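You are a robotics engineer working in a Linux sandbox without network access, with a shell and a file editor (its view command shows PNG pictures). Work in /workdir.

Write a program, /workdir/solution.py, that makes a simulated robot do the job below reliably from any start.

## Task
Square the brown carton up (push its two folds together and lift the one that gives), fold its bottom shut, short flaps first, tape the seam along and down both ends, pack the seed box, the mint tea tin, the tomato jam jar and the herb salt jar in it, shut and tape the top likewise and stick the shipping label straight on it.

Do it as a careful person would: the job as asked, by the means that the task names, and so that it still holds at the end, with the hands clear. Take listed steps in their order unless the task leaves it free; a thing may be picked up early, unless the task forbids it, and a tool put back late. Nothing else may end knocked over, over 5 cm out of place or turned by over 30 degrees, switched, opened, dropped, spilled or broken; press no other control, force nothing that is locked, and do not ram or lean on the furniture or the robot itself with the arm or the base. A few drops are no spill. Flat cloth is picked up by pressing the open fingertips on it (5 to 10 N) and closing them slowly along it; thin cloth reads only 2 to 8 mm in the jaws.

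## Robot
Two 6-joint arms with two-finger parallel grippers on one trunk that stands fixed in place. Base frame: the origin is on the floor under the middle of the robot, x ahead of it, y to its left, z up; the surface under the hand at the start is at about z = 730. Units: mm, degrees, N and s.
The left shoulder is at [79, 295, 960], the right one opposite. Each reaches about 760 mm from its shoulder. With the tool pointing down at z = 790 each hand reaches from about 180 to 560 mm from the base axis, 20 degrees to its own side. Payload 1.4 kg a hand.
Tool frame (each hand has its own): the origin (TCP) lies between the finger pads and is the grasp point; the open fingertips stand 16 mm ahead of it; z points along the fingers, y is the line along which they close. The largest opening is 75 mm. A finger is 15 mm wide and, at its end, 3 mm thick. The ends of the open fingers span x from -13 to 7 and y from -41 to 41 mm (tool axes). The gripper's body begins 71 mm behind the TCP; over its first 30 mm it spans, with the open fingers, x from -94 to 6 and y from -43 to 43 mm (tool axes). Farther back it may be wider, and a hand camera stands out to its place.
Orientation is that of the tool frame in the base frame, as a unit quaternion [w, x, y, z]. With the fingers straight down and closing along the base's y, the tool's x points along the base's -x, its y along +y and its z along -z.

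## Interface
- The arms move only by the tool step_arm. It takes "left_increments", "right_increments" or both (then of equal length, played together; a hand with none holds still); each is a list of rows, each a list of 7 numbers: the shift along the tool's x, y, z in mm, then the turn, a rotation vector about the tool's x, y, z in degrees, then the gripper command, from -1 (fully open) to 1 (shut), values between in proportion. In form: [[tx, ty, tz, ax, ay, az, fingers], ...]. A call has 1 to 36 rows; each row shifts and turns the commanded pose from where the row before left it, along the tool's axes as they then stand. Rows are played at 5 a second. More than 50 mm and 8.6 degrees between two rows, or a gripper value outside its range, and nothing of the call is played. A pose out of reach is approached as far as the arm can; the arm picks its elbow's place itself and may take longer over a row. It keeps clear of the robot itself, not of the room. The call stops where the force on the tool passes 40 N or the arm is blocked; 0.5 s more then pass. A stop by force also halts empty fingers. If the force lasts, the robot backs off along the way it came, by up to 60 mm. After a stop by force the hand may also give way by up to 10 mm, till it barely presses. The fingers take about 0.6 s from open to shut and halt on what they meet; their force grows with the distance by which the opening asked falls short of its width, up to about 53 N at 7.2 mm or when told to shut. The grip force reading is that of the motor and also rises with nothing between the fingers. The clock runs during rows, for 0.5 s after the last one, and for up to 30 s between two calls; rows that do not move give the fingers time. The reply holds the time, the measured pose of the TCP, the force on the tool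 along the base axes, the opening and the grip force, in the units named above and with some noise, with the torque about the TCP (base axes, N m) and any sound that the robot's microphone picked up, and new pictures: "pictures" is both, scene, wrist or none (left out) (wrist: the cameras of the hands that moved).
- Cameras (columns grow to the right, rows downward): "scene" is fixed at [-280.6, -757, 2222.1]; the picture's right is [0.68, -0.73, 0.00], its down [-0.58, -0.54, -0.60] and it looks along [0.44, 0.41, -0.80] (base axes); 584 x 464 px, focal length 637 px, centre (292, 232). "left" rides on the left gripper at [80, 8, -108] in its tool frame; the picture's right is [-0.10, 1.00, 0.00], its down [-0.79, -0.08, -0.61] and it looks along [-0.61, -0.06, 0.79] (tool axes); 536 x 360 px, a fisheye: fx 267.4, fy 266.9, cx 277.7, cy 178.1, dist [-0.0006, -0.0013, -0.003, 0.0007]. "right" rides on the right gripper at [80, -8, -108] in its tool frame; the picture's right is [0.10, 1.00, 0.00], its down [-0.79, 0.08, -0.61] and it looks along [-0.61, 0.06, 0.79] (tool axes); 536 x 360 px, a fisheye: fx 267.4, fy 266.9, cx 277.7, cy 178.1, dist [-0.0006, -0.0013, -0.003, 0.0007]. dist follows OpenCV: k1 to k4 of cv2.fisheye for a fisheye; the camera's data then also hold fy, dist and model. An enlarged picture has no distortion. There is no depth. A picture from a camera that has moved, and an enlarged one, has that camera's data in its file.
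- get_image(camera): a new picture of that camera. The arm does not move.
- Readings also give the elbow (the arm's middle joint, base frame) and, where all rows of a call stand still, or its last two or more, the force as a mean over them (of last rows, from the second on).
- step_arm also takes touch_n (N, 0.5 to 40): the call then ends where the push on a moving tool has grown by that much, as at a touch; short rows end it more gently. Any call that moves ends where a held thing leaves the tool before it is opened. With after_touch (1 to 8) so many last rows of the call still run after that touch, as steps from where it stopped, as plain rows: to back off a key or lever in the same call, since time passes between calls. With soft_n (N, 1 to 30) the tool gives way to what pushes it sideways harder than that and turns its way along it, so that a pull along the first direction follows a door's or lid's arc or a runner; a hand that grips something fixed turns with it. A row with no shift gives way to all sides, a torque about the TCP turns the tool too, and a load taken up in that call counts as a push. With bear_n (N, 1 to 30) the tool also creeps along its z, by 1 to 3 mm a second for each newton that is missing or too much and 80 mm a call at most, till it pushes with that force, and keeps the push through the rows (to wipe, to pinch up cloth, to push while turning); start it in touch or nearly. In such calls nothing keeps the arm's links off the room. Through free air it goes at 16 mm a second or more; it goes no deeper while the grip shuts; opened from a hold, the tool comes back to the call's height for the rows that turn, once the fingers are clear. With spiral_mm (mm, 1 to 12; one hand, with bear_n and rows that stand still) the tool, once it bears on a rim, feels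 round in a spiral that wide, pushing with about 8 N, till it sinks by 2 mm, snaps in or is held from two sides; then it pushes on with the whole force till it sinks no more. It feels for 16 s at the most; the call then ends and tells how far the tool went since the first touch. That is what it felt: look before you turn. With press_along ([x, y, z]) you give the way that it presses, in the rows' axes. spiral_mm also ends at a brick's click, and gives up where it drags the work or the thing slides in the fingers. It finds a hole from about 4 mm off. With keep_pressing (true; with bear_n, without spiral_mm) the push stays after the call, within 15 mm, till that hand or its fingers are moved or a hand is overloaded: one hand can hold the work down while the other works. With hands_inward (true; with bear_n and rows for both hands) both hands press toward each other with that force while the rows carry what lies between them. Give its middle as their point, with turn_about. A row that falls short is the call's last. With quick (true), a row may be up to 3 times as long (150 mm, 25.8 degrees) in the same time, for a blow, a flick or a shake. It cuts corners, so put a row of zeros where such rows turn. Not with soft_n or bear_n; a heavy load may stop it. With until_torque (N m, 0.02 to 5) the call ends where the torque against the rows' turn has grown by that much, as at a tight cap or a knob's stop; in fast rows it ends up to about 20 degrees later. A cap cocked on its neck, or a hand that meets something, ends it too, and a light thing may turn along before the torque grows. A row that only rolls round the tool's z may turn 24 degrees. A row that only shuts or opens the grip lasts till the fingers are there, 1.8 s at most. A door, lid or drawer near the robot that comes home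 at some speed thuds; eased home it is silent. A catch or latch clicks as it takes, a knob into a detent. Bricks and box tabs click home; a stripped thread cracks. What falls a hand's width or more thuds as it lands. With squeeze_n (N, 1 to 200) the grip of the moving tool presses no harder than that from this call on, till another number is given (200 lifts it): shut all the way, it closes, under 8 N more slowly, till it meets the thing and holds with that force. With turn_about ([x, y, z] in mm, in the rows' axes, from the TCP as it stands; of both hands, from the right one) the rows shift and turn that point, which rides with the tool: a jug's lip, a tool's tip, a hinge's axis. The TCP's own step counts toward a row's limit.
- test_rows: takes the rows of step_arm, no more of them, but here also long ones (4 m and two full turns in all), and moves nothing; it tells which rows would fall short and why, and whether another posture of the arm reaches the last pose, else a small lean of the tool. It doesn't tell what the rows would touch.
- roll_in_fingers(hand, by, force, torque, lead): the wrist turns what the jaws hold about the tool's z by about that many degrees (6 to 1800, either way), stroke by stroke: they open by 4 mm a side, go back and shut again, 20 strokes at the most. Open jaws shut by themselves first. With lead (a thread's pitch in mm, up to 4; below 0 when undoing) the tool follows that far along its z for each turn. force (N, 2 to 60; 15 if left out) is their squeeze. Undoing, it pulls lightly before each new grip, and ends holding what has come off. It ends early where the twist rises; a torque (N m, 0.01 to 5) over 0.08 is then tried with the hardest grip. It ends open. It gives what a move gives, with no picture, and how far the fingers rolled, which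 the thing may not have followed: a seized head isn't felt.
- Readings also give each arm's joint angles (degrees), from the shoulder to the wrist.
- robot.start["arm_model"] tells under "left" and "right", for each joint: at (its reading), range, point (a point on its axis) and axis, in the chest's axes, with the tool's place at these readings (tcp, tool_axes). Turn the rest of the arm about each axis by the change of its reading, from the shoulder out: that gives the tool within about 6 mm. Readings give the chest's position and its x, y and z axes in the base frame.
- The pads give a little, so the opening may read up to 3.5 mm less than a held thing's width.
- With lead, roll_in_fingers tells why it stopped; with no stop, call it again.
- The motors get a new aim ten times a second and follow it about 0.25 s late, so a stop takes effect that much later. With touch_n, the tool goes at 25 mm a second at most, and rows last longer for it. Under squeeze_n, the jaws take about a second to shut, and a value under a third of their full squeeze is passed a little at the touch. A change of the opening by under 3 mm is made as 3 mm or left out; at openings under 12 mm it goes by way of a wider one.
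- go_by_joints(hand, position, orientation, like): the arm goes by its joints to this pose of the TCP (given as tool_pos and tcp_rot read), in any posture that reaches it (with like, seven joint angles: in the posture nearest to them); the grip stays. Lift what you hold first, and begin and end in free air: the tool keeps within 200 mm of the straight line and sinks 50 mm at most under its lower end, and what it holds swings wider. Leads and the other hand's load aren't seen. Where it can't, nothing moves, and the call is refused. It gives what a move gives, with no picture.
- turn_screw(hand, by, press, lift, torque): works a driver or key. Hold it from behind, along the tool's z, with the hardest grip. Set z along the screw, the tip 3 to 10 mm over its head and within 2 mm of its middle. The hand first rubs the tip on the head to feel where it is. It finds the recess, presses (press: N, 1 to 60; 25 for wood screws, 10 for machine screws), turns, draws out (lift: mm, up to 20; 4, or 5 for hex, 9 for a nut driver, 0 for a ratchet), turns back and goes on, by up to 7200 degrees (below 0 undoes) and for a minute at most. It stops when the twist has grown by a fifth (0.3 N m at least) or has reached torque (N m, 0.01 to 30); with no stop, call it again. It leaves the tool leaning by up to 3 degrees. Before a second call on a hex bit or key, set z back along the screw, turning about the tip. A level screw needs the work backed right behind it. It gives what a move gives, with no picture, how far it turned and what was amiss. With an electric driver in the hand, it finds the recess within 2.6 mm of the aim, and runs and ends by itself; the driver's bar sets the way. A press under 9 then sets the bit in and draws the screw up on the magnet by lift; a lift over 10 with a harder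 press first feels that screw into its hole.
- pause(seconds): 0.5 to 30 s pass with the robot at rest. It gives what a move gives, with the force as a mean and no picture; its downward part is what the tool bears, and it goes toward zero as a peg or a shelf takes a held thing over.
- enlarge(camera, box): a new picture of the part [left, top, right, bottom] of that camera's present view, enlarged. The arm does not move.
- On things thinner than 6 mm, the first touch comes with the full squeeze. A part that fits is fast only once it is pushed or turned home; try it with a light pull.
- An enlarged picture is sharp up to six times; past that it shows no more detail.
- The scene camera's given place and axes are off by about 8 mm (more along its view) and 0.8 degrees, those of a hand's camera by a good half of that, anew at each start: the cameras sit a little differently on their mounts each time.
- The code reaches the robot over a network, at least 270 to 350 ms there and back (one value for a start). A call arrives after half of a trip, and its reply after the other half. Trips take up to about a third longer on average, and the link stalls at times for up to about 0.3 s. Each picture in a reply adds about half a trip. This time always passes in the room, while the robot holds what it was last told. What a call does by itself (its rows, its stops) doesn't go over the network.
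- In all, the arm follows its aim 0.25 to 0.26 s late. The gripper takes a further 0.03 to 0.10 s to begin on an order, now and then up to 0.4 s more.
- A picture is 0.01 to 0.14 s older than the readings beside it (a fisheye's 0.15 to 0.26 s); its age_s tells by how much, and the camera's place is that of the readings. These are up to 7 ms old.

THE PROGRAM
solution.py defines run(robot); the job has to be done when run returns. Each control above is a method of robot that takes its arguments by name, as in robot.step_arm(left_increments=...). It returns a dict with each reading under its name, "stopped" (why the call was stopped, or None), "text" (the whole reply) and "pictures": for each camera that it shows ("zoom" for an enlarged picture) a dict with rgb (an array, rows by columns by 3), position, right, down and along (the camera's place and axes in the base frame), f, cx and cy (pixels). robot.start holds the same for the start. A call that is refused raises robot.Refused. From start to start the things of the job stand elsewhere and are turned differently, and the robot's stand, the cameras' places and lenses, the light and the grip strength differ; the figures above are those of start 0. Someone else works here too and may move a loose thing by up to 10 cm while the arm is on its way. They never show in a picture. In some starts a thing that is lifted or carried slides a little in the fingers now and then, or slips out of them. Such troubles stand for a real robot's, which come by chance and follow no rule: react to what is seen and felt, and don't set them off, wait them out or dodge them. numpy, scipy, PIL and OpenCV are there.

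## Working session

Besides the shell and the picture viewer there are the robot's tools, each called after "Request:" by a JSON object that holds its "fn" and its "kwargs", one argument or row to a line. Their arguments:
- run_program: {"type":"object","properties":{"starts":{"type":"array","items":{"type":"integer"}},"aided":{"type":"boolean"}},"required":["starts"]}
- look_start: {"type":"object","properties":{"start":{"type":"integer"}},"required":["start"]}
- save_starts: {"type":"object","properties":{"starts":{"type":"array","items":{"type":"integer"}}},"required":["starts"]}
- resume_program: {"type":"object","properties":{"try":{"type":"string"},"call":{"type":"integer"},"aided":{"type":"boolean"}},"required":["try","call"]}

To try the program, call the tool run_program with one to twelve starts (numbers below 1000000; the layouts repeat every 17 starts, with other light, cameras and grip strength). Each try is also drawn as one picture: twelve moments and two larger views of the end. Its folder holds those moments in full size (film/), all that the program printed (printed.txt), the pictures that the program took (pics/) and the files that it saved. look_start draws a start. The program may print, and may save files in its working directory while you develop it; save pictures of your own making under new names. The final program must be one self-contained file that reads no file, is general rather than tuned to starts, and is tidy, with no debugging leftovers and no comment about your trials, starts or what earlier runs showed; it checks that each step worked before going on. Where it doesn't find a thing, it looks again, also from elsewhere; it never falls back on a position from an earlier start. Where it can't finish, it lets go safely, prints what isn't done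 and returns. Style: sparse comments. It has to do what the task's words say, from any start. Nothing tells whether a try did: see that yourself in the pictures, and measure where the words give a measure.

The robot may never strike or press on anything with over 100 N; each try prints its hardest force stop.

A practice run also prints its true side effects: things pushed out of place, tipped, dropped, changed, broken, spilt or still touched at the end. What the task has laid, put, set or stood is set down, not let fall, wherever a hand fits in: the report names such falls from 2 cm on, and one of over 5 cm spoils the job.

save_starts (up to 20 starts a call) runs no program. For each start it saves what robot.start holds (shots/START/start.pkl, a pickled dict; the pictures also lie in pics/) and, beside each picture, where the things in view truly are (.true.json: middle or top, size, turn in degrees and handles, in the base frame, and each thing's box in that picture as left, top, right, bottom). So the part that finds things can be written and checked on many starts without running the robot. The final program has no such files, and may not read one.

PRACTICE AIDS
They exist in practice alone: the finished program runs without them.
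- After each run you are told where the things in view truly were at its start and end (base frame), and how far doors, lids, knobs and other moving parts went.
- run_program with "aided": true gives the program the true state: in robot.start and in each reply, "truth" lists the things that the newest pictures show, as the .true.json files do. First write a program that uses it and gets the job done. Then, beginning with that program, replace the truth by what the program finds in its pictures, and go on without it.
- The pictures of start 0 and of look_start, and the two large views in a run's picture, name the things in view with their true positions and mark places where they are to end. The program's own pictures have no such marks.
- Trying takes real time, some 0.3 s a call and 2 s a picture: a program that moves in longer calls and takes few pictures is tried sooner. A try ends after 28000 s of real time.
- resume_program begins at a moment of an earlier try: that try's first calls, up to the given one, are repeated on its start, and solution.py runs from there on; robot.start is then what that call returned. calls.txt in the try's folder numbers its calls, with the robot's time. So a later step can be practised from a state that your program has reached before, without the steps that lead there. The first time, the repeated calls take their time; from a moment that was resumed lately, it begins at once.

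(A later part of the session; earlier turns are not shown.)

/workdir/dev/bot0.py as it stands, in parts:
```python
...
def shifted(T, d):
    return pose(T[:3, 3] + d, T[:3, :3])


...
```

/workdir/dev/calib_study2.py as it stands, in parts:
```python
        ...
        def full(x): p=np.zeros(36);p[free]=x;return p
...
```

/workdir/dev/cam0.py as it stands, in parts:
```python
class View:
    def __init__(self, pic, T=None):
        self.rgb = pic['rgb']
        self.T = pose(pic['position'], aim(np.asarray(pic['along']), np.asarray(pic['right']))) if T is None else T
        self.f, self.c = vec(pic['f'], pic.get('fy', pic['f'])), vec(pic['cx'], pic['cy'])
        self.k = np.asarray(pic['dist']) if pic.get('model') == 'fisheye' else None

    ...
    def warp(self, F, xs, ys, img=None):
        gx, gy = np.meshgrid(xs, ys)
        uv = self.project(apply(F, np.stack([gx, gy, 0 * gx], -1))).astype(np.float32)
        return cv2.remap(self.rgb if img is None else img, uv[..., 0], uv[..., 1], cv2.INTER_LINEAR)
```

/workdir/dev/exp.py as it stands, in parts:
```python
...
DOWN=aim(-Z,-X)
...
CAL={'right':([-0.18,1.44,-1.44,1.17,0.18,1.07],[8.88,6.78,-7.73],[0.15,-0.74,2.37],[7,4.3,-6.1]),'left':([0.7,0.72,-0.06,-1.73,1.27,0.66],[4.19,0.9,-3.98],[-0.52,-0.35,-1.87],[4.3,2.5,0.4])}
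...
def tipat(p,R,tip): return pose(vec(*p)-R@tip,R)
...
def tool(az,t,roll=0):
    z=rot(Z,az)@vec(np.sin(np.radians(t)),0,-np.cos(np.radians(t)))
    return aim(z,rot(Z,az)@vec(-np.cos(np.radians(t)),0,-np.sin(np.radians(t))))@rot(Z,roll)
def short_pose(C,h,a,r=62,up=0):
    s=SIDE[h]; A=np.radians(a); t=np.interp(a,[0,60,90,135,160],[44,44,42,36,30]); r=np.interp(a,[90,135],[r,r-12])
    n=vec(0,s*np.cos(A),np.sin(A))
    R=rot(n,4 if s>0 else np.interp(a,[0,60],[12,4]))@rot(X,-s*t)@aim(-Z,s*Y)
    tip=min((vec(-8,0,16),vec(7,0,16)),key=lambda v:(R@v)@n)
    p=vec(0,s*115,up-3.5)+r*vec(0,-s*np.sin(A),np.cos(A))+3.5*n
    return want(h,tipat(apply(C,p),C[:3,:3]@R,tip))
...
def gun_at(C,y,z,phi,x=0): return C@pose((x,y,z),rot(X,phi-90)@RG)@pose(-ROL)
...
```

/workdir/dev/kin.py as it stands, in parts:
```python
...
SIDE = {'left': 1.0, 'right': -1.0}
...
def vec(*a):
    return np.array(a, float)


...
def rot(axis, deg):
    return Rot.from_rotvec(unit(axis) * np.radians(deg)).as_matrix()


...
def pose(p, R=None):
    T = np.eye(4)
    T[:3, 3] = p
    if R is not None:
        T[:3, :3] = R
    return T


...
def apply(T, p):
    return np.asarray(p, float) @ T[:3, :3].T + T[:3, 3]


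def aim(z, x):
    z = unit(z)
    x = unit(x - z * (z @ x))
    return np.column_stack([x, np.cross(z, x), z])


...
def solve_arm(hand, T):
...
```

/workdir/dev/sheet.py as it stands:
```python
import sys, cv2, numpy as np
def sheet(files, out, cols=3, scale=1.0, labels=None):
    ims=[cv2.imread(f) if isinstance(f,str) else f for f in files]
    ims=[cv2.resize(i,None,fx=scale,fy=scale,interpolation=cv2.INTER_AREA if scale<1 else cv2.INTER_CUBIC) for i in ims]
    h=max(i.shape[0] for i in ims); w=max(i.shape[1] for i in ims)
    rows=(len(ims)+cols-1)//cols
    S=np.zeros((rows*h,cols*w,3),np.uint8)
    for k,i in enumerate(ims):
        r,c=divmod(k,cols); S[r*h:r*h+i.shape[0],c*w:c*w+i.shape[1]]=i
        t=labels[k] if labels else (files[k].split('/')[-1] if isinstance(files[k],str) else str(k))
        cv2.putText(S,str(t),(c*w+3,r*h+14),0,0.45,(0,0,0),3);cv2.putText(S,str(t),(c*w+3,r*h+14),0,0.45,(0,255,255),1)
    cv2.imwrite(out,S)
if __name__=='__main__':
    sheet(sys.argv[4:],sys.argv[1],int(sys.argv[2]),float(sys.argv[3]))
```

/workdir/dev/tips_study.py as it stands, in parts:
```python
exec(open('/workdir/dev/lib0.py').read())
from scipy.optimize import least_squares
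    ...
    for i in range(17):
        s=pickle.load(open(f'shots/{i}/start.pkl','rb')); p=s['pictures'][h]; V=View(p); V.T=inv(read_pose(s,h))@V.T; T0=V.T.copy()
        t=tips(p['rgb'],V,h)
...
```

View /workdir/dev/v/a.png

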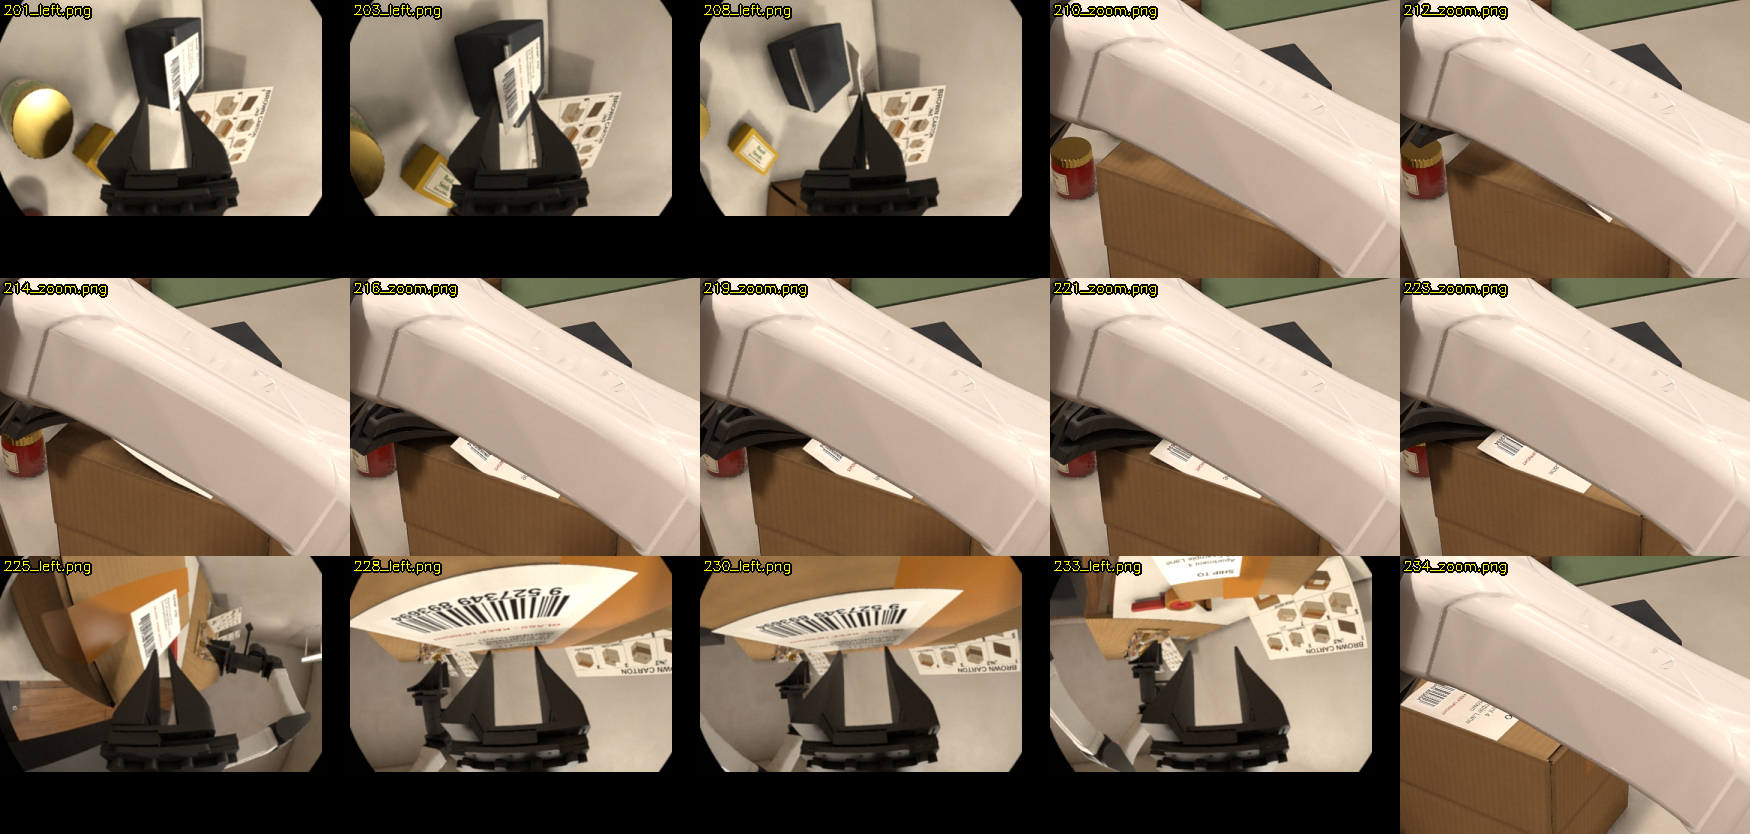

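```bash
cd /workdir; cp /tmp/t.py dev/t_label059.py
cat > dev/layouts.py <<'E'
import json,glob,pickle,numpy as np
def truth(s):
    T={}
    for g in glob.glob(f'/workdir/shots/{s}/pics/*.true.json'):
        j=json.load(open(g))
        for t in (j if isinstance(j,list) else j.get('things',[])): T[t['name']]=t
    return T
if __name__=='__main__':
    import cv2
    names=set()
    S=0.36; W,H=430,330
    out=np.full((H*5,W*4,3),255,np.uint8)
    for s in range(17):
        T=truth(s); names|={n for n in T if 'carton' not in n}
        im=np.full((H,W,3),255,np.uint8)
        P=lambda p:(int(W/2-30-p[1]*S),int(H-5-(p[0]-60)*S))
        for n,t in T.items():
            if 'size' not in t or 'inside' in n: continue
            c=np.array(t['centre'][:2]); a=np.radians(t.get('yaw',0)); u=np.array([np.cos(a),np.sin(a)]); v=np.array([-u[1],u[0]]); sx,sy=t['size'][:2]
            if n=='brown carton': c=c+u*80; sx,sy=390,261
            elif 'carton' in n: continue
            col={'seed':(0,200,220),'mint':(255,0,0),'toma':(0,0,255),'herb':(0,160,0),'brow':(40,80,140),'red ':(0,120,255)}.get(n[:4],(0,0,0))
            cv2.polylines(im,[np.array([P(c+u*i*sx/2+v*j*sy/2) for i,j in((1,1),(1,-1),(-1,-1),(-1,1))])],True,col,1)
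        for p in((60,300),(60,-300),(400,-167)): cv2.circle(im,P(p),3,(200,0,200),-1)
        cv2.line(im,P((130,440)),P((130,-440)),(128,128,128),1)
        cv2.putText(im,str(s),(5,20),0,.7,(0,0,0),2); cv2.rectangle(im,(0,0),(W-1,H-1),(180,180,180))
        out[s//4*H:s//4*H+H,s%4*W:s%4*W+W]=im
    cv2.imwrite('/workdir/dev/v/a.png',out); print(names)
    for s in range(17):
        T=truth(s); print(s,[(n,T[n]['centre'],T[n].get('size'),T[n].get('yaw'),T[n].get('tilt')) for n in T if not any(k in n for k in('carton','seed','mint','tomato','herb','gun','label'))])
E
python3 dev/layouts.py
```

```text
{'herb salt jar', 'label feeder', 'tomato jam jar', 'shipping label', 'mint tea tin', 'wooden tray', 'seed box'}
0 []
1 [('wooden tray', [430.0, 496.0, 747.0], [225.0, 305.0, 35.0], -90.0, 0)]
2 [('wooden tray', [530.0, 546.0, 747.0], [225.0, 305.0, 35.0], -90.0, 0)]
3 []
4 []
5 []
6 []
7 [('wooden tray', [430.0, 496.0, 747.0], [225.0, 305.0, 35.0], -90.0, 0)]
8 []
9 []
10 [('wooden tray', [380.0, 446.0, 747.0], [225.0, 305.0, 35.0], -90.0, 0)]
11 [('wooden tray', [530.0, 596.0, 747.0], [225.0, 305.0, 35.0], -90.0, 0)]
12 []
13 []
14 []
15 []
16 []
```

View /workdir/dev/v/a.png

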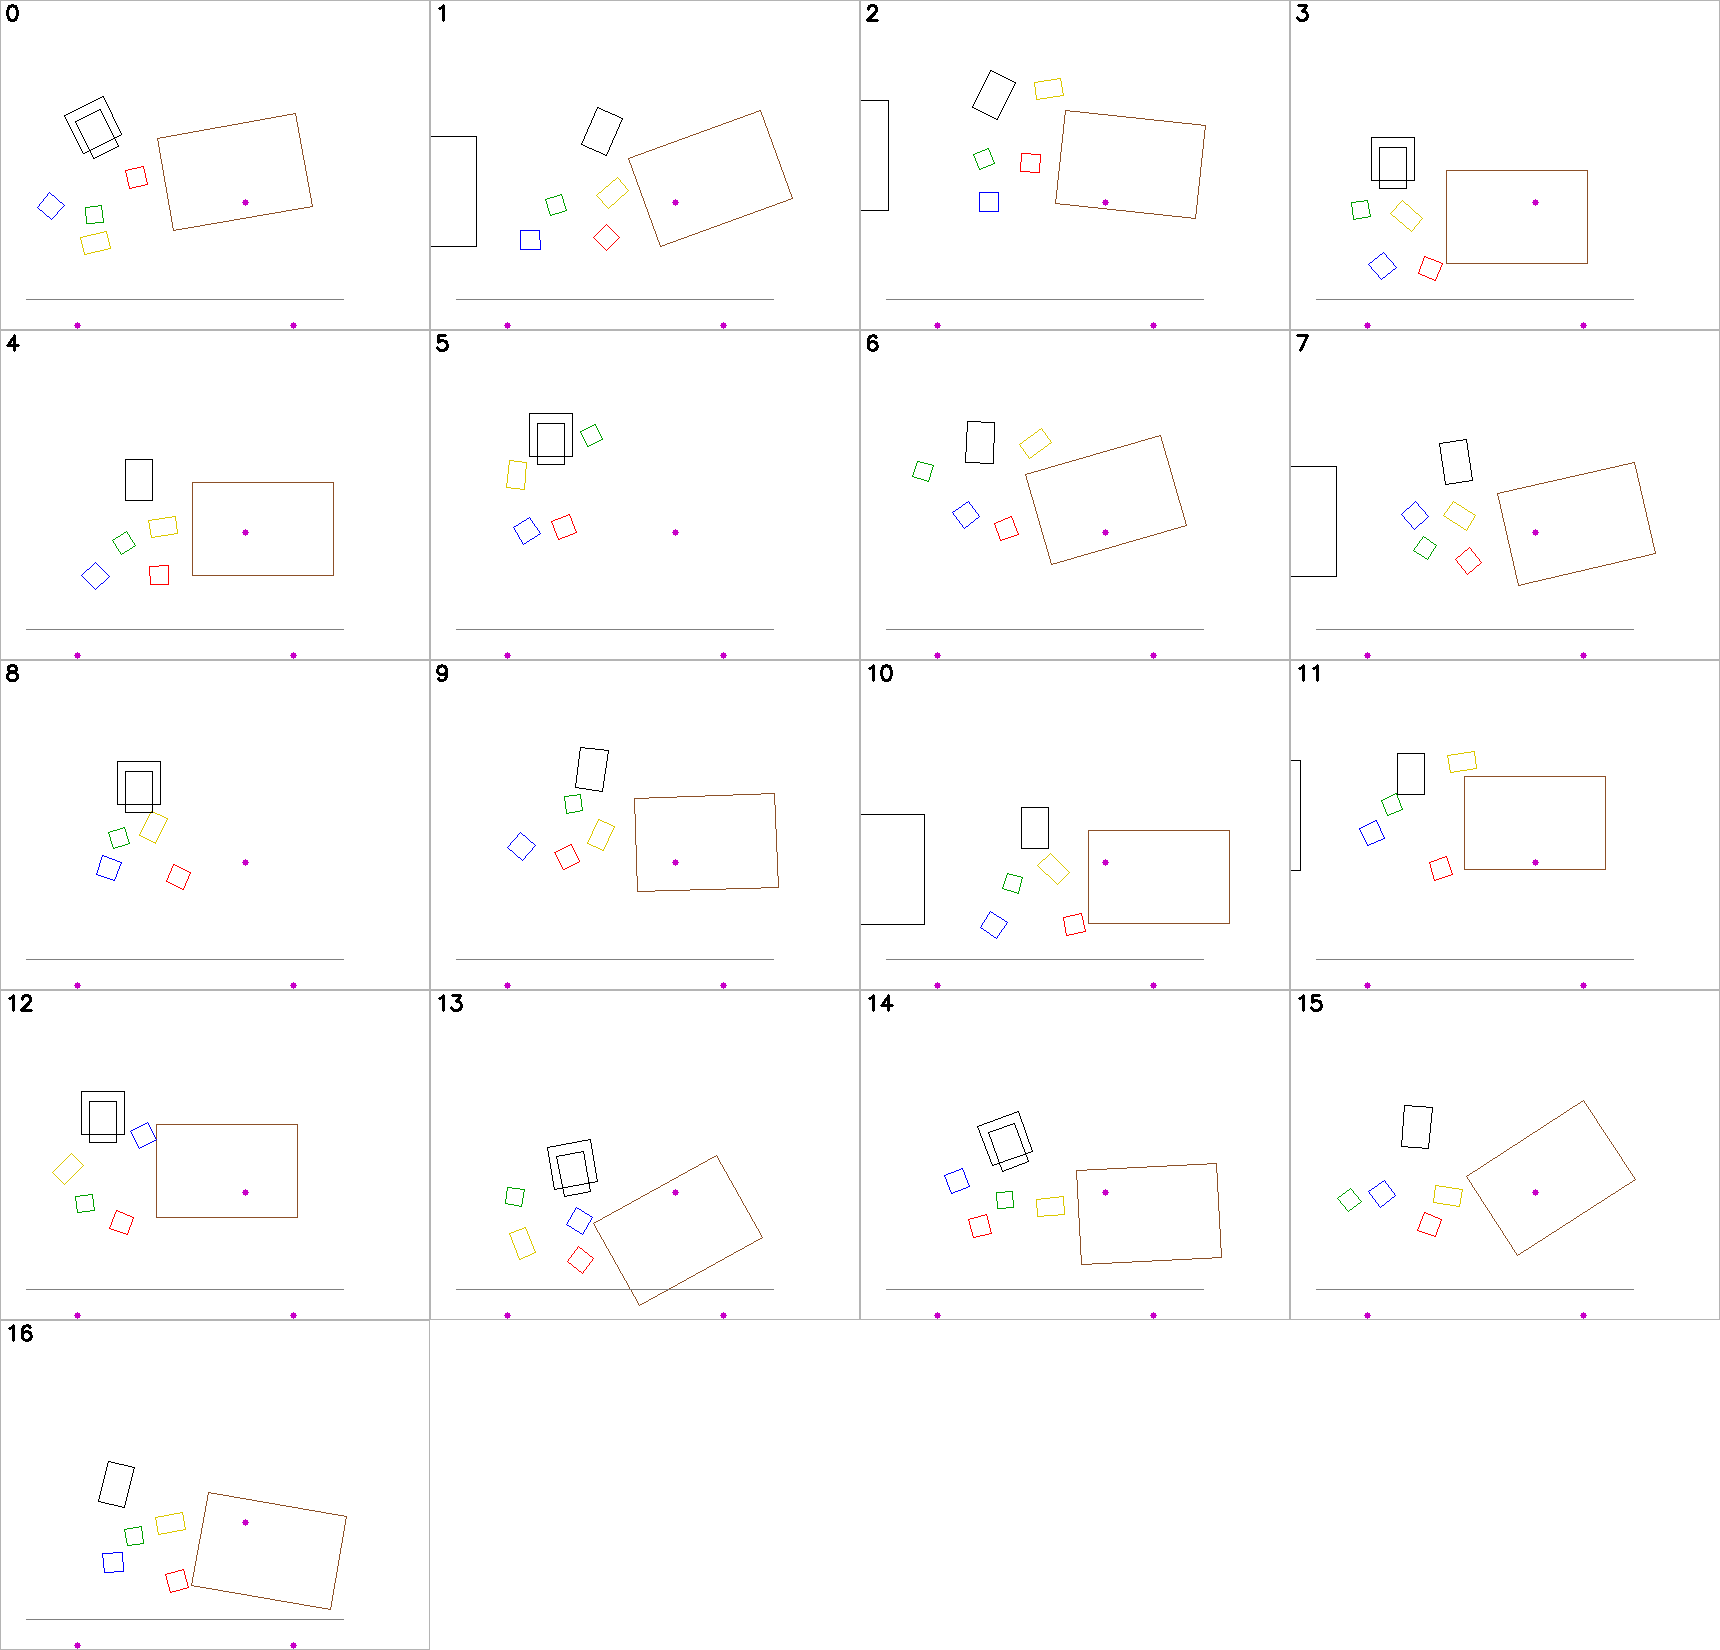

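```bash
cd /workdir; cat dev/lib0.py; cat > /tmp/w.py <<'E'
exec(open('/workdir/dev/lib0.py').read())
import pickle
S=0.3; xs=np.arange(1000,50,-1/S); ys=np.arange(600,-800,-1/S)
tiles=[]
for s in range(17):
    st=pickle.load(open(f'/workdir/shots/{s}/start.pkl','rb')); v=View(st['pictures']['scene'])
    im=v.warp(pose((0,0,730)),xs,ys).transpose(1,0,2).copy()
    for x in (200,300,400): cv2.line(im,(0,int((1000-x)*S)),(im.shape[1],int((1000-x)*S)),(0,255,255),1)
    for y in (0,-500): cv2.line(im,(int((600-y)*S),0),(int((600-y)*S),im.shape[0]),(0,255,255),1)
    cv2.putText(im,str(s),(5,20),0,.7,(255,0,0),2); tiles.append(im); print(s,np.round(st['pictures']['scene']['position']),end='')
tiles+=[tiles[0]*0]*3
cv2.imwrite('/workdir/dev/v/a.png',np.vstack([np.hstack(tiles[i:i+4]) for i in range(0,20,4)])[...,::-1])
E
python3 /tmp/w.py
```

```text
import pickle, sys, json, glob, os
sys.path.insert(0,'/workdir/dev')
for f in ('kin','bot0','cam0'): exec(open(f'/workdir/dev/{f}.py').read())
from sheet import sheet
np.set_printoptions(precision=1,suppress=True,linewidth=150)
def grid(im,xs,ys,step=20):
    im=np.ascontiguousarray(im[:,:,::-1]); ov=im.copy()
    for v in range(-1000,1000,step):
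        if min(xs)<=v<=max(xs):
            i=int(np.argmin(abs(xs-v))); cv2.line(ov,(i,0),(i,len(ys)),(255,0,0),1); cv2.putText(im,str(v),(i+1,len(ys)-4),0,0.35,(0,0,0),1)
        if min(ys)<=v<=max(ys):
            i=int(np.argmin(abs(ys-v))); cv2.line(ov,(0,i),(len(xs),i),(255,0,0),1); cv2.putText(im,str(v),(1,i-2),0,0.35,(0,0,0),1)
    return cv2.addWeighted(im,0.75,ov,0.25,0)
0 [-281. -757. 2222.]1 [  69. -795. 1461.]2 [ 241. -803. 1455.]3 [ 252. -680. 1505.]4 [ 150. -802. 1424.]5 [  -30. -1249.  1911.]6 [ 369. -804. 1443.]7 [ 246. -702. 1578.]8 [   56. -1046.  1618.]9 [  154. -1035.  1610.]10 [ -75.  412. 1698.]11 [ 191.  639. 1642.]12 [ 255. -680. 1485.]13 [ 135.   13. 1766.]14 [ 200. -750. 1542.]15 [  -16. -1238.  1987.]16 [-133. -956. 1709.]
```

View /workdir/dev/v/a.png

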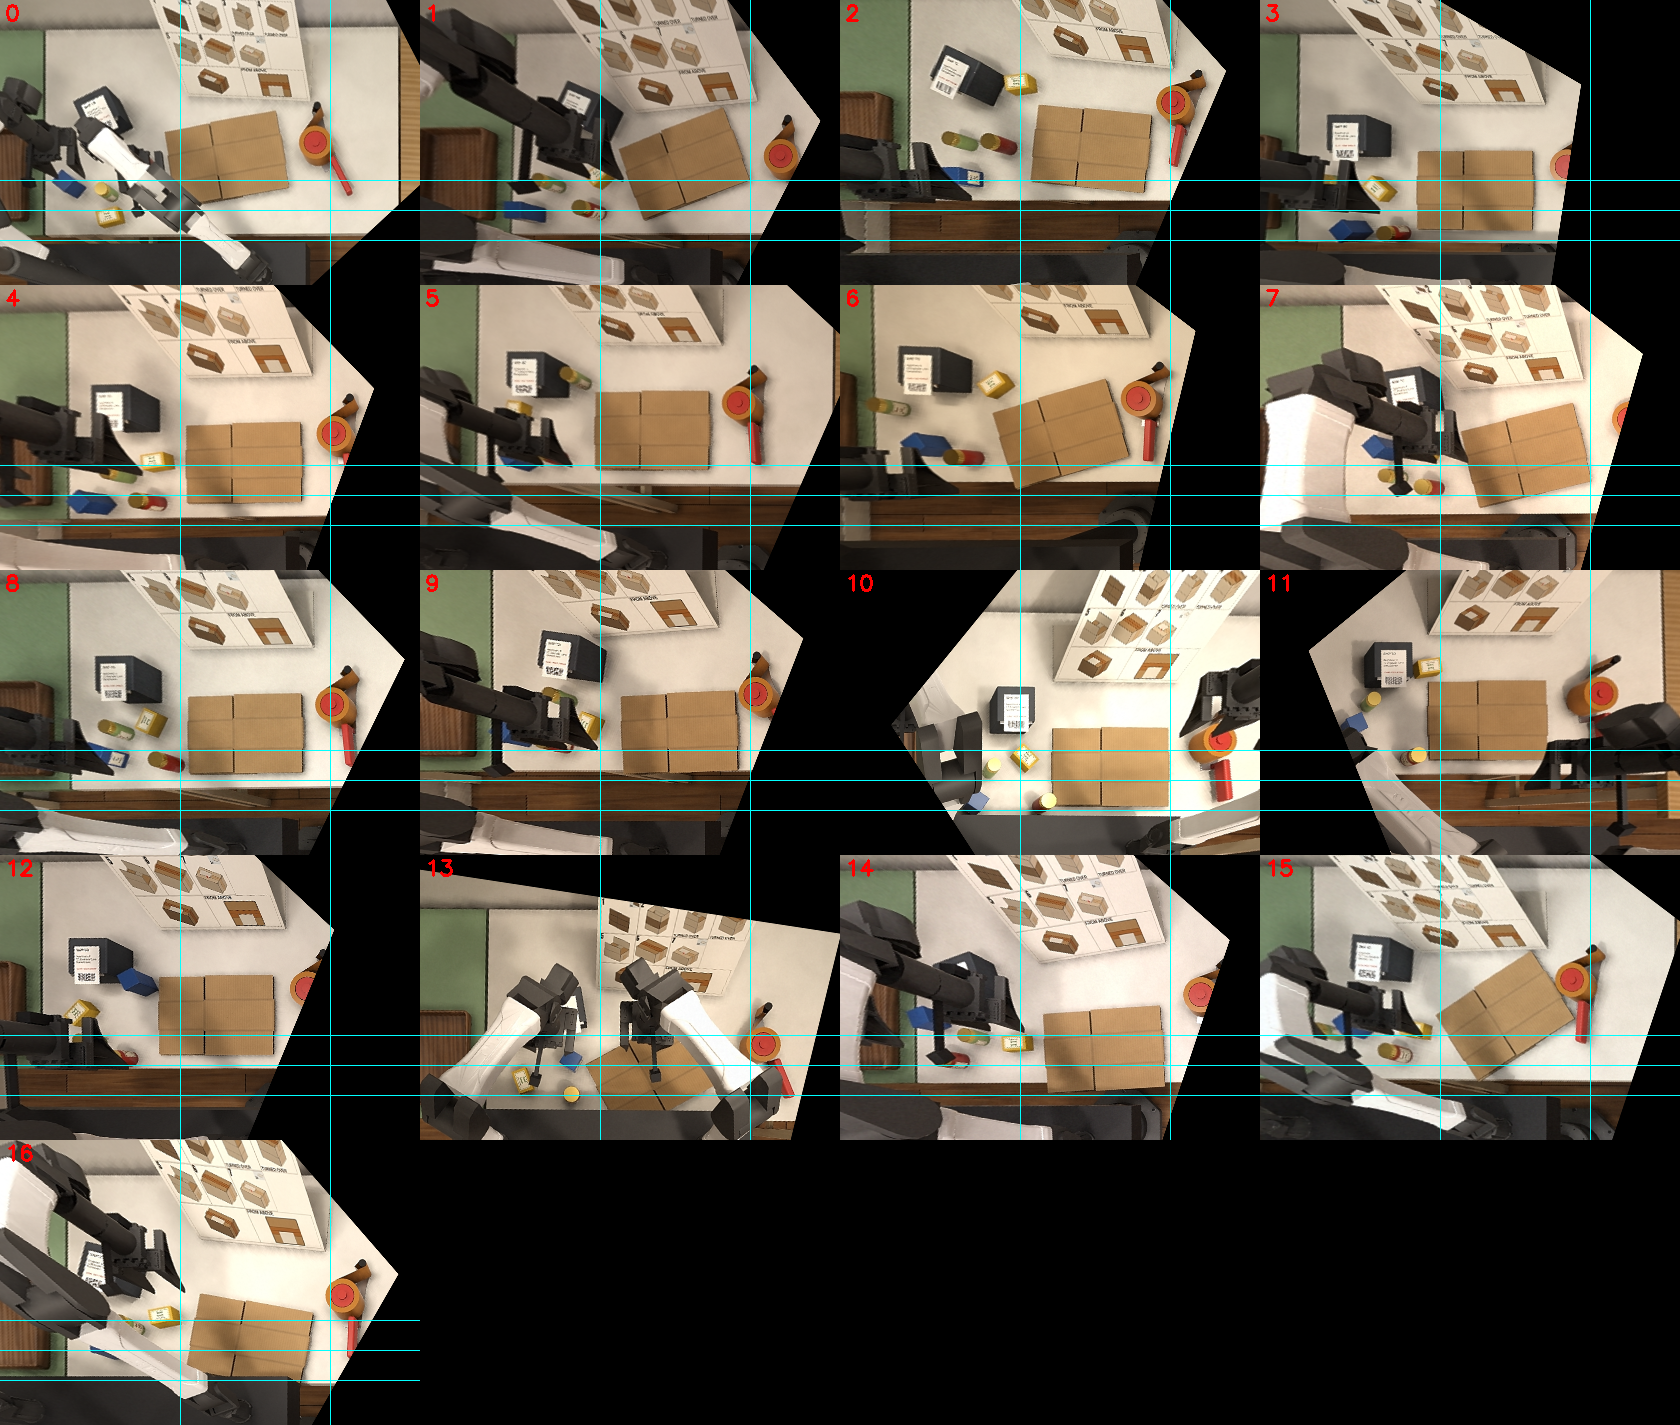

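```bash
cd /workdir
ls dev; cat dev/calib_study2.py 2>/dev/null | head -80; cat dev/tips_study.py; cat dev/sheet.py; python3 -c "
import pickle
st=pickle.load(open('/workdir/shots/3/start.pkl','rb'));print({k:(v if k not in('pictures','text') else 0) for k,v in st.items() if k!='arm_model'}); print({k:{a:b for a,b in v.items() if a!='rgb'} for k,v in st['pictures'].items()})"
```

```text
bot0.py
calib_study.py
calib_study2.py
cam0.py
dry.py
exp.py
kin.py
layouts.py
lib0.py
mk.sh
sheet.py
t_flip057.py
t_label059.py
t_tape056.py
tips_study.py
v
exec(open('/workdir/dev/lib0.py').read())
from scipy.optimize import least_squares
np.set_printoptions(precision=2)
D=pickle.load(open('/tmp/cal.pkl','rb'))
def grav(h,q):
    T,J=chain(h,q)
    ms=[(1.2,(J[1][0]+J[2][0])/2,1),(0.9,(J[2][0]+J[3][0])/2,2),(0.45,J[4][0],3),(0.4,J[5][0],4),(0.7,apply(T,(-44,0,-80)),5)]
    return np.array([sum(np.cross(c-p,-9.81*m*Z)@a/1000 for m,c,k in ms if k>=j) for j,(p,a) in enumerate(J)])
for h in ('right','left'):
    d=[x for x in D if x[0]==h and len(x[5][0])>100]
    G=[grav(h,x[1]) for x in d]; Vs=[View(x[6]) for x in d]
    S=[np.sign(x[1]-solve_arm(h,read_pose(x[8],h))[0]) for x in d]
    mount=inv(d[0][2])@d[0][3]; base=pose((60,300*SIDE[h],919))
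    def cam(p,i):
        return base@pose(p[:3],from_rotvec(p[3:6]))@inv(base)@chain(h,d[i][1]+p[6:12]+p[18:24]*G[i]+p[24:30]*S[i]+p[30:36]*np.tanh(G[i]/0.05))[0]@pose(p[12:15],from_rotvec(p[15:18]))@mount
    def err(p,i):
        Vs[i].T=cam(p,i);P,m,n=d[i][5];return ((Vs[i].project(P)-m)*n).sum(1)
    for name,free in (('mount',range(12,18)),('mount+dq',range(6,18)),('+base',range(18)),('dq+grav',[*range(6,18),19,20,21,22]),('+base+grav',[*range(18),19,20,21,22]),('+dir',[*range(6,18),19,20,21,22,*range(24,30)]),('+sign',[*range(6,18),19,20,21,22,33,34,35])):
        free=list(free); sc=np.array([5]*3+[1]*3+[2]*6+[10]*3+[3]*3+[1]*18)[free]
        def full(x): p=np.zeros(36);p[free]=x;return p
        o=least_squares(lambda x:np.concatenate([err(full(x),i)[::3] for i in range(len(d))]+[x/sc]),np.zeros(len(free)),loss='soft_l1',f_scale=0.7)
        p=full(o.x);e=np.concatenate([err(p,i) for i in range(len(d))])
        print(h,name,'mad %.2f'%(1.48*np.median(abs(e))),o.x)
exec(open('/workdir/dev/lib0.py').read())
from scipy.optimize import least_squares
def tips(rgb,V,h):
    out=[]
    g=cv2.resize(rgb,None,fx=4,fy=4,interpolation=cv2.INTER_CUBIC).astype(float).max(2)
    for s in (-1,1):
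        u=V.project(vec(7,39*s,16)); x0,y0=(u*4).astype(int)-(70,70)
        w=g[y0:y0+200,x0:x0+140]
        th=(np.percentile(w,8)+np.percentile(w,70))/2
        n,lab=cv2.connectedComponents((w<th).astype(np.uint8))
        k=np.bincount(lab[-1][lab[-1]>0]).argmax(); yy,xx=np.nonzero(lab==k)
        top=yy.min(); out.append(((vec(xx[yy<top+8].mean(),top)+(x0,y0))+0.5)/4-0.5)
    return np.array(out)
for h in ('left','right'):
    A=[]
    for i in range(17):
        s=pickle.load(open(f'shots/{i}/start.pkl','rb')); p=s['pictures'][h]; V=View(p); V.T=inv(read_pose(s,h))@V.T; T0=V.T.copy()
        t=tips(p['rgb'],V,h)
        def res(x): V.T=shifted(T0,x); return (V.project(np.array([[7,-39,16],[7,39,16.]]))-t).ravel()
        o=least_squares(res,np.zeros(3)); 
        if abs(o.fun).max()<1.2: A.append(o.x)
        print(h,i,t.ravel(),o.x,o.fun)
    print(np.median(A,0),np.std(A,0),T0[:3,3])
import sys, cv2, numpy as np
def sheet(files, out, cols=3, scale=1.0, labels=None):
    ims=[cv2.imread(f) if isinstance(f,str) else f for f in files]
    ims=[cv2.resize(i,None,fx=scale,fy=scale,interpolation=cv2.INTER_AREA if scale<1 else cv2.INTER_CUBIC) for i in ims]
    h=max(i.shape[0] for i in ims); w=max(i.shape[1] for i in ims)
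    rows=(len(ims)+cols-1)//cols
    S=np.zeros((rows*h,cols*w,3),np.uint8)
    for k,i in enumerate(ims):
        r,c=divmod(k,cols); S[r*h:r*h+i.shape[0],c*w:c*w+i.shape[1]]=i
        t=labels[k] if labels else (files[k].split('/')[-1] if isinstance(files[k],str) else str(k))
        cv2.putText(S,str(t),(c*w+3,r*h+14),0,0.45,(0,0,0),3);cv2.putText(S,str(t),(c*w+3,r*h+14),0,0.45,(0,255,255),1)
    cv2.imwrite(out,S)
if __name__=='__main__':
    sheet(sys.argv[4:],sys.argv[1],int(sys.argv[2]),float(sys.argv[3]))
{'stopped': None, 'text': 0, 'clock': 0.0, 'left_tool_pos': [369.4, 251.7, 962.9], 'left_tcp_rot': [0.003, 0.004, 1.0, -0.004], 'left_force': [0.2, 0.5, -0.6], 'left_ft_torque': [-0.03, -0.03, 0.0], 'left_width': 74.9, 'left_grasp_force': 0.1, 'left_joint angles': [7.6, 18.3, 0.0, 87.2, 74.2, 89.5, 7.2], 'left_elbow': [162.1, 286.1, 1211.0], 'right_tool_pos': [271.8, -23.3, 994.6], 'right_tcp_rot': [0.0, -0.004, 1.0, 0.005], 'right_force': [-0.7, -0.3, 0.1], 'right_ft_torque': [-0.01, 0.02, 0.0], 'right_width': 74.9, 'right_grasp_force': 0.2, 'right_joint angles': [47.1, 23.5, 0.0, 72.8, 83.3, 89.6, 46.7], 'right_elbow': [145.0, -208.0, 1202.1], 'chest position': [0.1, 0.2, 960.1], 'chest axes': [[1.0, 0.0, 0.0], [0.0, 1.0, 0.0], [0.0, 0.0, 1.0]], 'pictures': 0}
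{'scene': {'position': array([ 252.1, -679.5, 1505. ]), 'right': array([ 0.9889, -0.1488,  0.    ]), 'down': array([-0.1064, -0.7072, -0.699 ]), 'along': array([ 0.104 ,  0.6912, -0.7151]), 'f': 506.3, 'cx': 292.0, 'cy': 232.0, 'age_s': 0.032}, 'right': {'position': array([ 192.3,  -32.3, 1102.2]), 'right': array([-0.1039,  0.9945,  0.0104]), 'down': array([0.7874, 0.0758, 0.6118]), 'along': array([ 0.6077,  0.0717, -0.7909]), 'f': 267.4, 'cx': 277.7, 'cy': 178.1, 'fy': 266.9, 'dist': array([-0.0006, -0.0013, -0.003 ,  0.0007]), 'model': 'fisheye', 'age_s': 0.187}, 'left': {'position': array([ 288.7,  259.7, 1070.3]), 'right': array([ 0.1055,  0.9944, -0.0085]), 'down': array([ 0.7834, -0.0778,  0.6166]), 'along': array([ 0.6125, -0.0716, -0.7872]), 'f': 267.4, 'cx': 277.7, 'cy': 178.1, 'fy': 266.9, 'dist': array([-0.0006, -0.0013, -0.003 ,  0.0007]), 'model': 'fisheye', 'age_s': 0.217}}
```

```bash
cd /workdir; sed -n 1,40p dev/calib_study.py | cut -c1-240; cat > /tmp/feas.py <<'E'
exec(open('/workdir/dev/lib0.py').read()); exec(open('/workdir/dev/exp.py').read())
for h in CAL: CAL[h]=([0]*6,[0]*3,[0,0,0],[0]*3)
def want(h,T,F=None,at=None): return h,T
def square(x,y):
    C=pose((x+2,y+28,730)); o=[]
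    L=lambda y,z,t: ('left',tipat(apply(C,(0,y,z)),rot(X,-t)@rot(Y,-10)@DOWN,vec(4,-3,16)))
    R=lambda y,z,t: ('right',tipat(apply(C,(0,y,z)),rot(X,t)@rot(Y,-10)@DOWN,vec(4,3,16)))
    o+=[L(123,80,15),R(-281,80,8),L(104,45,33)]
    for a,c,u,t in((0,45,15,25),(0,75,25,15),(30,80,42,12),(36,105,52,10),(0,82,36,10)):
        A,B=np.radians(a),np.radians(c); o+=[L(-118+230*np.cos(A),230*np.sin(A),u),R(-118-160*np.cos(B),160*np.sin(B),t)]
    return o
def stand(x,y):
    psi=np.radians(60); z=vec(np.cos(psi),-np.sin(psi),0); R0=aim(z,np.cross(Z,z))
    def T(th,xp,t=None,back=0,up=0):
        t=np.clip(th,28,80) if t is None else t
        H=vec(xp-408+x,y+25,730+up)+rot(Y,th)@(-181,0,165.25)
        return 'left',pose(H+rot(Y,t)@(vec(-66,0,0)-z*back),rot(Y,t)@R0)
    return [T(0,538,back=70),T(0,538),T(20,535),T(30,525,up=8),T(40,490,45,up=15),T(50,440,60,up=18),T(60,390,72,up=22),T(70,347,80,up=25),T(90,347,back=60,up=20)]
def flaps(x,y,z=911,yaw=5):
    C=pose((x,y,z),rot(Z,yaw)); o=[short_pose(C,h,a) for h in SIDE for a in(-20,0,30,60,90,115)]
    for a,bk in((-4,70),(0,0),(45,0),(78,0),(78,70)):
        R=C[:3,:3]@rot(Y,-a)@tool(-90,75); o.append(('left',shifted(tipat(apply(C,vec(80,80,0)+rot(Y,-a)@vec(1.75,0,47)),R,vec(7,0,16)),-R[:,2]*bk)))
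    for a,up in((-10,50),(-10,0),(45,0),(90,0)): o.append(('left',tipat(apply(C,vec(-80,48,up)+rot(Y,a)@vec(-3.5,0,58)),C[:3,:3]@tool(-90,58),vec(7,-22,16))))
    for zz in(110,-8): o.append(('right',tipat(apply(C,(-24,0,zz)),C[:3,:3]@tool(88,39,180),vec(-52,0,-22))))
    for zz in(70,3): o.append(('right',tipat(apply(C,(28,-15,zz)),C[:3,:3]@tool(88,29,180),vec(-8,0,16))))
    return o
def tape(x,y,z=914.5,yaw=38):
    C=pose((x,y,z),rot(Z,yaw))
    o=[('right',gun_at(C,*p)@GR) for p in((-190,-10,110),(-130,-55,120),(-130,0,115),(-118,12,99),(-30,12,85),(40,12,70),(110,12,38),(130,-58,38),(130,-58,54),(165,40,80))]
    o+=[('left',tipat(apply(C,(0,70,k)),C[:3,:3]@tool(-90,32),vec(7,0,16))) for k in(0,60)]+[('left',tipat(apply(C,(64,70,k)),C[:3,:3]@tool(-140,52,-90),vec(0,0,16))) for k in(0,40)]
    return o
for name,f in (('square',square),('stand',stand),('flaps',flaps),('flaps top',lambda x,y:flaps(x,y,834.5)),('tape',tape),('tape top',lambda x,y:tape(x,y,838))):
    print(name)
    for x in (480,440,400,360,320):
        row=''
        for y in range(-40,-290,-40):
            m=[(solve_arm(h,T)[1],h[0],i) for i,(h,T) in enumerate(f(x,y))]; m=min(m); row+=f'{m[0]:5.0f}{m[1]}{m[2]:<3d}'
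        print(x,row)
E
python3 /tmp/feas.py
```

```text
exec(open('/workdir/dev/lib0.py').read())
from scipy.optimize import least_squares
from scipy.ndimage import map_coordinates
def outline(step=6):
    E=[((-112,130.5,3.5),(42,130.5,3.5),(0,1)),((48,130.5,12),(272,130.5,12),(0,1)),((-112,-130.5,3.5),(42,-130.5,3.5),(0,-1)),((48,-130.5,12),(272,-130.5,12),(0,-1)),
       ((-115,-45,4),(-115,45,4),(-1,0)),((275,-45,10),(275,45,10),(1,0)),((-112,55,4),(-112,125,4),(-1,0)),((-112,-55,4),(-112,-125,4),(-1,0)),((272,55,10),(272,125,10),(1,0)),((272,-55,10),(272,-125,10),(1,0))]
    P,N=[],[]
    for a,b,n in E:
        for t in np.linspace(0.04,0.96,int(np.linalg.norm(vec(*a)-b)/step)):
            P.append(vec(*a)+t*(vec(*b)-a));N.append((*n,0))
    return np.array(P),np.array(N,float)
def fit(V,G,items):
    P,N=outline();P=apply(G,P);N=N@G[:3,:3].T
    im=cv2.GaussianBlur(V.rgb.astype(np.float32),(0,0),0.7)
    ch=(im[...,0]-im[...,2])/(im[...,0]+im[...,2]+20); lum=im.mean(2)
    T0=V.T.copy(); x=np.zeros(6)
    def cam(x): return T0@pose(x[:3],from_rotvec(x[3:]))
    for R in (22,12,6,4):
        V.T=cam(x); u=V.project(P); tn=V.project(P+np.cross(N,Z))-u; n=np.c_[-tn[:,1],tn[:,0]]; n/=np.linalg.norm(n,axis=1)[:,None]; n*=np.sign(((V.project(P+N)-u)*n).sum(1))[:,None]
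        s=np.arange(-R-4,R+4.01,0.25); S=u[:,None]+s[None,:,None]*n[:,None]
        c=map_coordinates(ch,[S[...,1],S[...,0]],order=1,cval=np.nan); l=map_coordinates(lum,[S[...,1],S[...,0]],order=1,cval=np.nan)
        g=c[:,12:-20]-c[:,20:-12]; ok=(c[:,:-32]>0.25)&(c[:,32:]<0.17)&(l[:,32:]>100)
        g=np.where(ok&np.isfinite(g),g,0);k=g.argmax(1);good=g.max(1)>0.04
        m=u+s[16:-16][k][:,None]*n
        def res(x):
            V.T=cam(x); return np.r_[((V.project(P[good])-m[good])*n[good]).sum(1),x[:3]/30,x[3:]/6]
        o=least_squares(res,x,loss='soft_l1',f_scale=0.5);x=o.x
    V.T=cam(x); cov=np.linalg.inv(o.jac.T@o.jac)
    return V.T,good.sum(),np.std(o.fun),np.sqrt(np.diag(cov)),(P[good],m[good],n[good])
if __name__=='__main__':
    st,L=pickle.load(open('/workdir/runs/008_start4/log.pkl','rb'))
    G=pose((410,-137,730),rot(Z,-90)); out=[]
    for i,(n,c,r) in enumerate(L):
        if n!='get_image': continue
        h=list(r['pictures'])[0]; V=View(r['pictures'][h]); T0=V.T.copy(); a=L[i-1][2]; M=read_pose(a,h)
        T,k,sd,cv,obs=fit(V,G,None)
        Tt=T@inv(inv(M)@T0); q=solve_arm(h,M)[0]
        out.append((h,q,M,T0,T,obs,r["pictures"][h],c[h],[l[2] for l in L[:i-1] if l[0]=="step_arm"][-1],a))
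        if cv[3:].max()<0.45: print(h[0],k,'%.2f'%sd,q.round(),'tcp',Tt[:3,3]-M[:3,3],'rot',rotvec(Tt[:3,:3]@M[:3,:3].T),'dq',solve_arm(h,Tt)[0]-q)
    pickle.dump(out,open('/tmp/cal.pkl','wb'))
square
480    22r10    28r10    28l0     19l0      9l0     -2l0    -15l0  
440    33r10    35r12    34r12    32r4     25l0     13l0      0l0  
400    38r10    38r12    38r12    36r4     30r4     25r4     14l0  
360    41r12    41r12    40r12    38r4     33r4     28r4     22r4  
320    37l11    40l11    41r12    39r4     34r4     29r4     24r4  
stand
480     3l8      1l8     -4l8    -10l8    -17l8    -26l8    -36l8  
440     6l0     12l0     13l8      7l8     -1l8    -11l8    -21l8  
400     1l0      8l0     15l0     22l8     14l8      4l8     -7l8  
360    -2l0      5l0     12l0     21l0     29l8     18l7      4l7  
320    -3l0      3l0     11l0     20l0     29l0     28l7     14l7  
flaps
480     2r21     3r23     1r23    -2r8    -10r8    -18r8    -36r8  
440    -0r21     6r21     7l16     3r8     -5r7    -12r7    -18r7  
400    -3r21    -0l16     1l16     1r7     -7r7    -15r7    -22r7  
360    -7l16    -7l16    -5l16    -2l16   -11r7    -19r7    -26r7  
320   -18l16   -17l16   -12l16    -7l16   -15r7    -24r7    -31r7  
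flaps top
480    -4l16    -4l16    -2l16     0l16    -2r7     -9r7    -15r7  
440   -13l16   -13l16   -11l16    -7l16    -5r7    -12r7    -18r7  
400   -24l16   -23l16   -20l16   -15l16   -10l16   -15r7    -22r7  
360   -38l16   -35l16   -30l16   -24l16   -17l16   -19r7    -26r7  
320   -56l16   -51l16   -42l16   -33l16   -24l16   -24r7    -31r7  
tape
480    -7l13    -5l13    -8l13   -13l13   -19l13   -26l13   -39l11 
440    13l13    13l13    10l13     5l13    -1l13   -14l11   -29l11 
400    23l13    27r7     24r7     21r8     10l11    -4l11   -20l11 
360    30l13    27r7     24r7     20r8     13r8      4l11   -12l11 
320    29r7     28r7     23r0     18r0     13r8      8r8     -6l11 
tape top
480     7l13     5l13     2l13    -3l13    -9l13   -17l13   -26l13 
440    16r7     10r7      4r7     -1r7     -8r7    -15r7    -26r7  
400    16r7     10r7      4r7     -3r7     -9r7    -18r7    -31r7  
360    13r1      9r7      3r7     -3r7    -10r7    -18r7    -32r7  
320     8r1      9r1      4r7     -2r7     -9r7    -17r7    -28r7  
```

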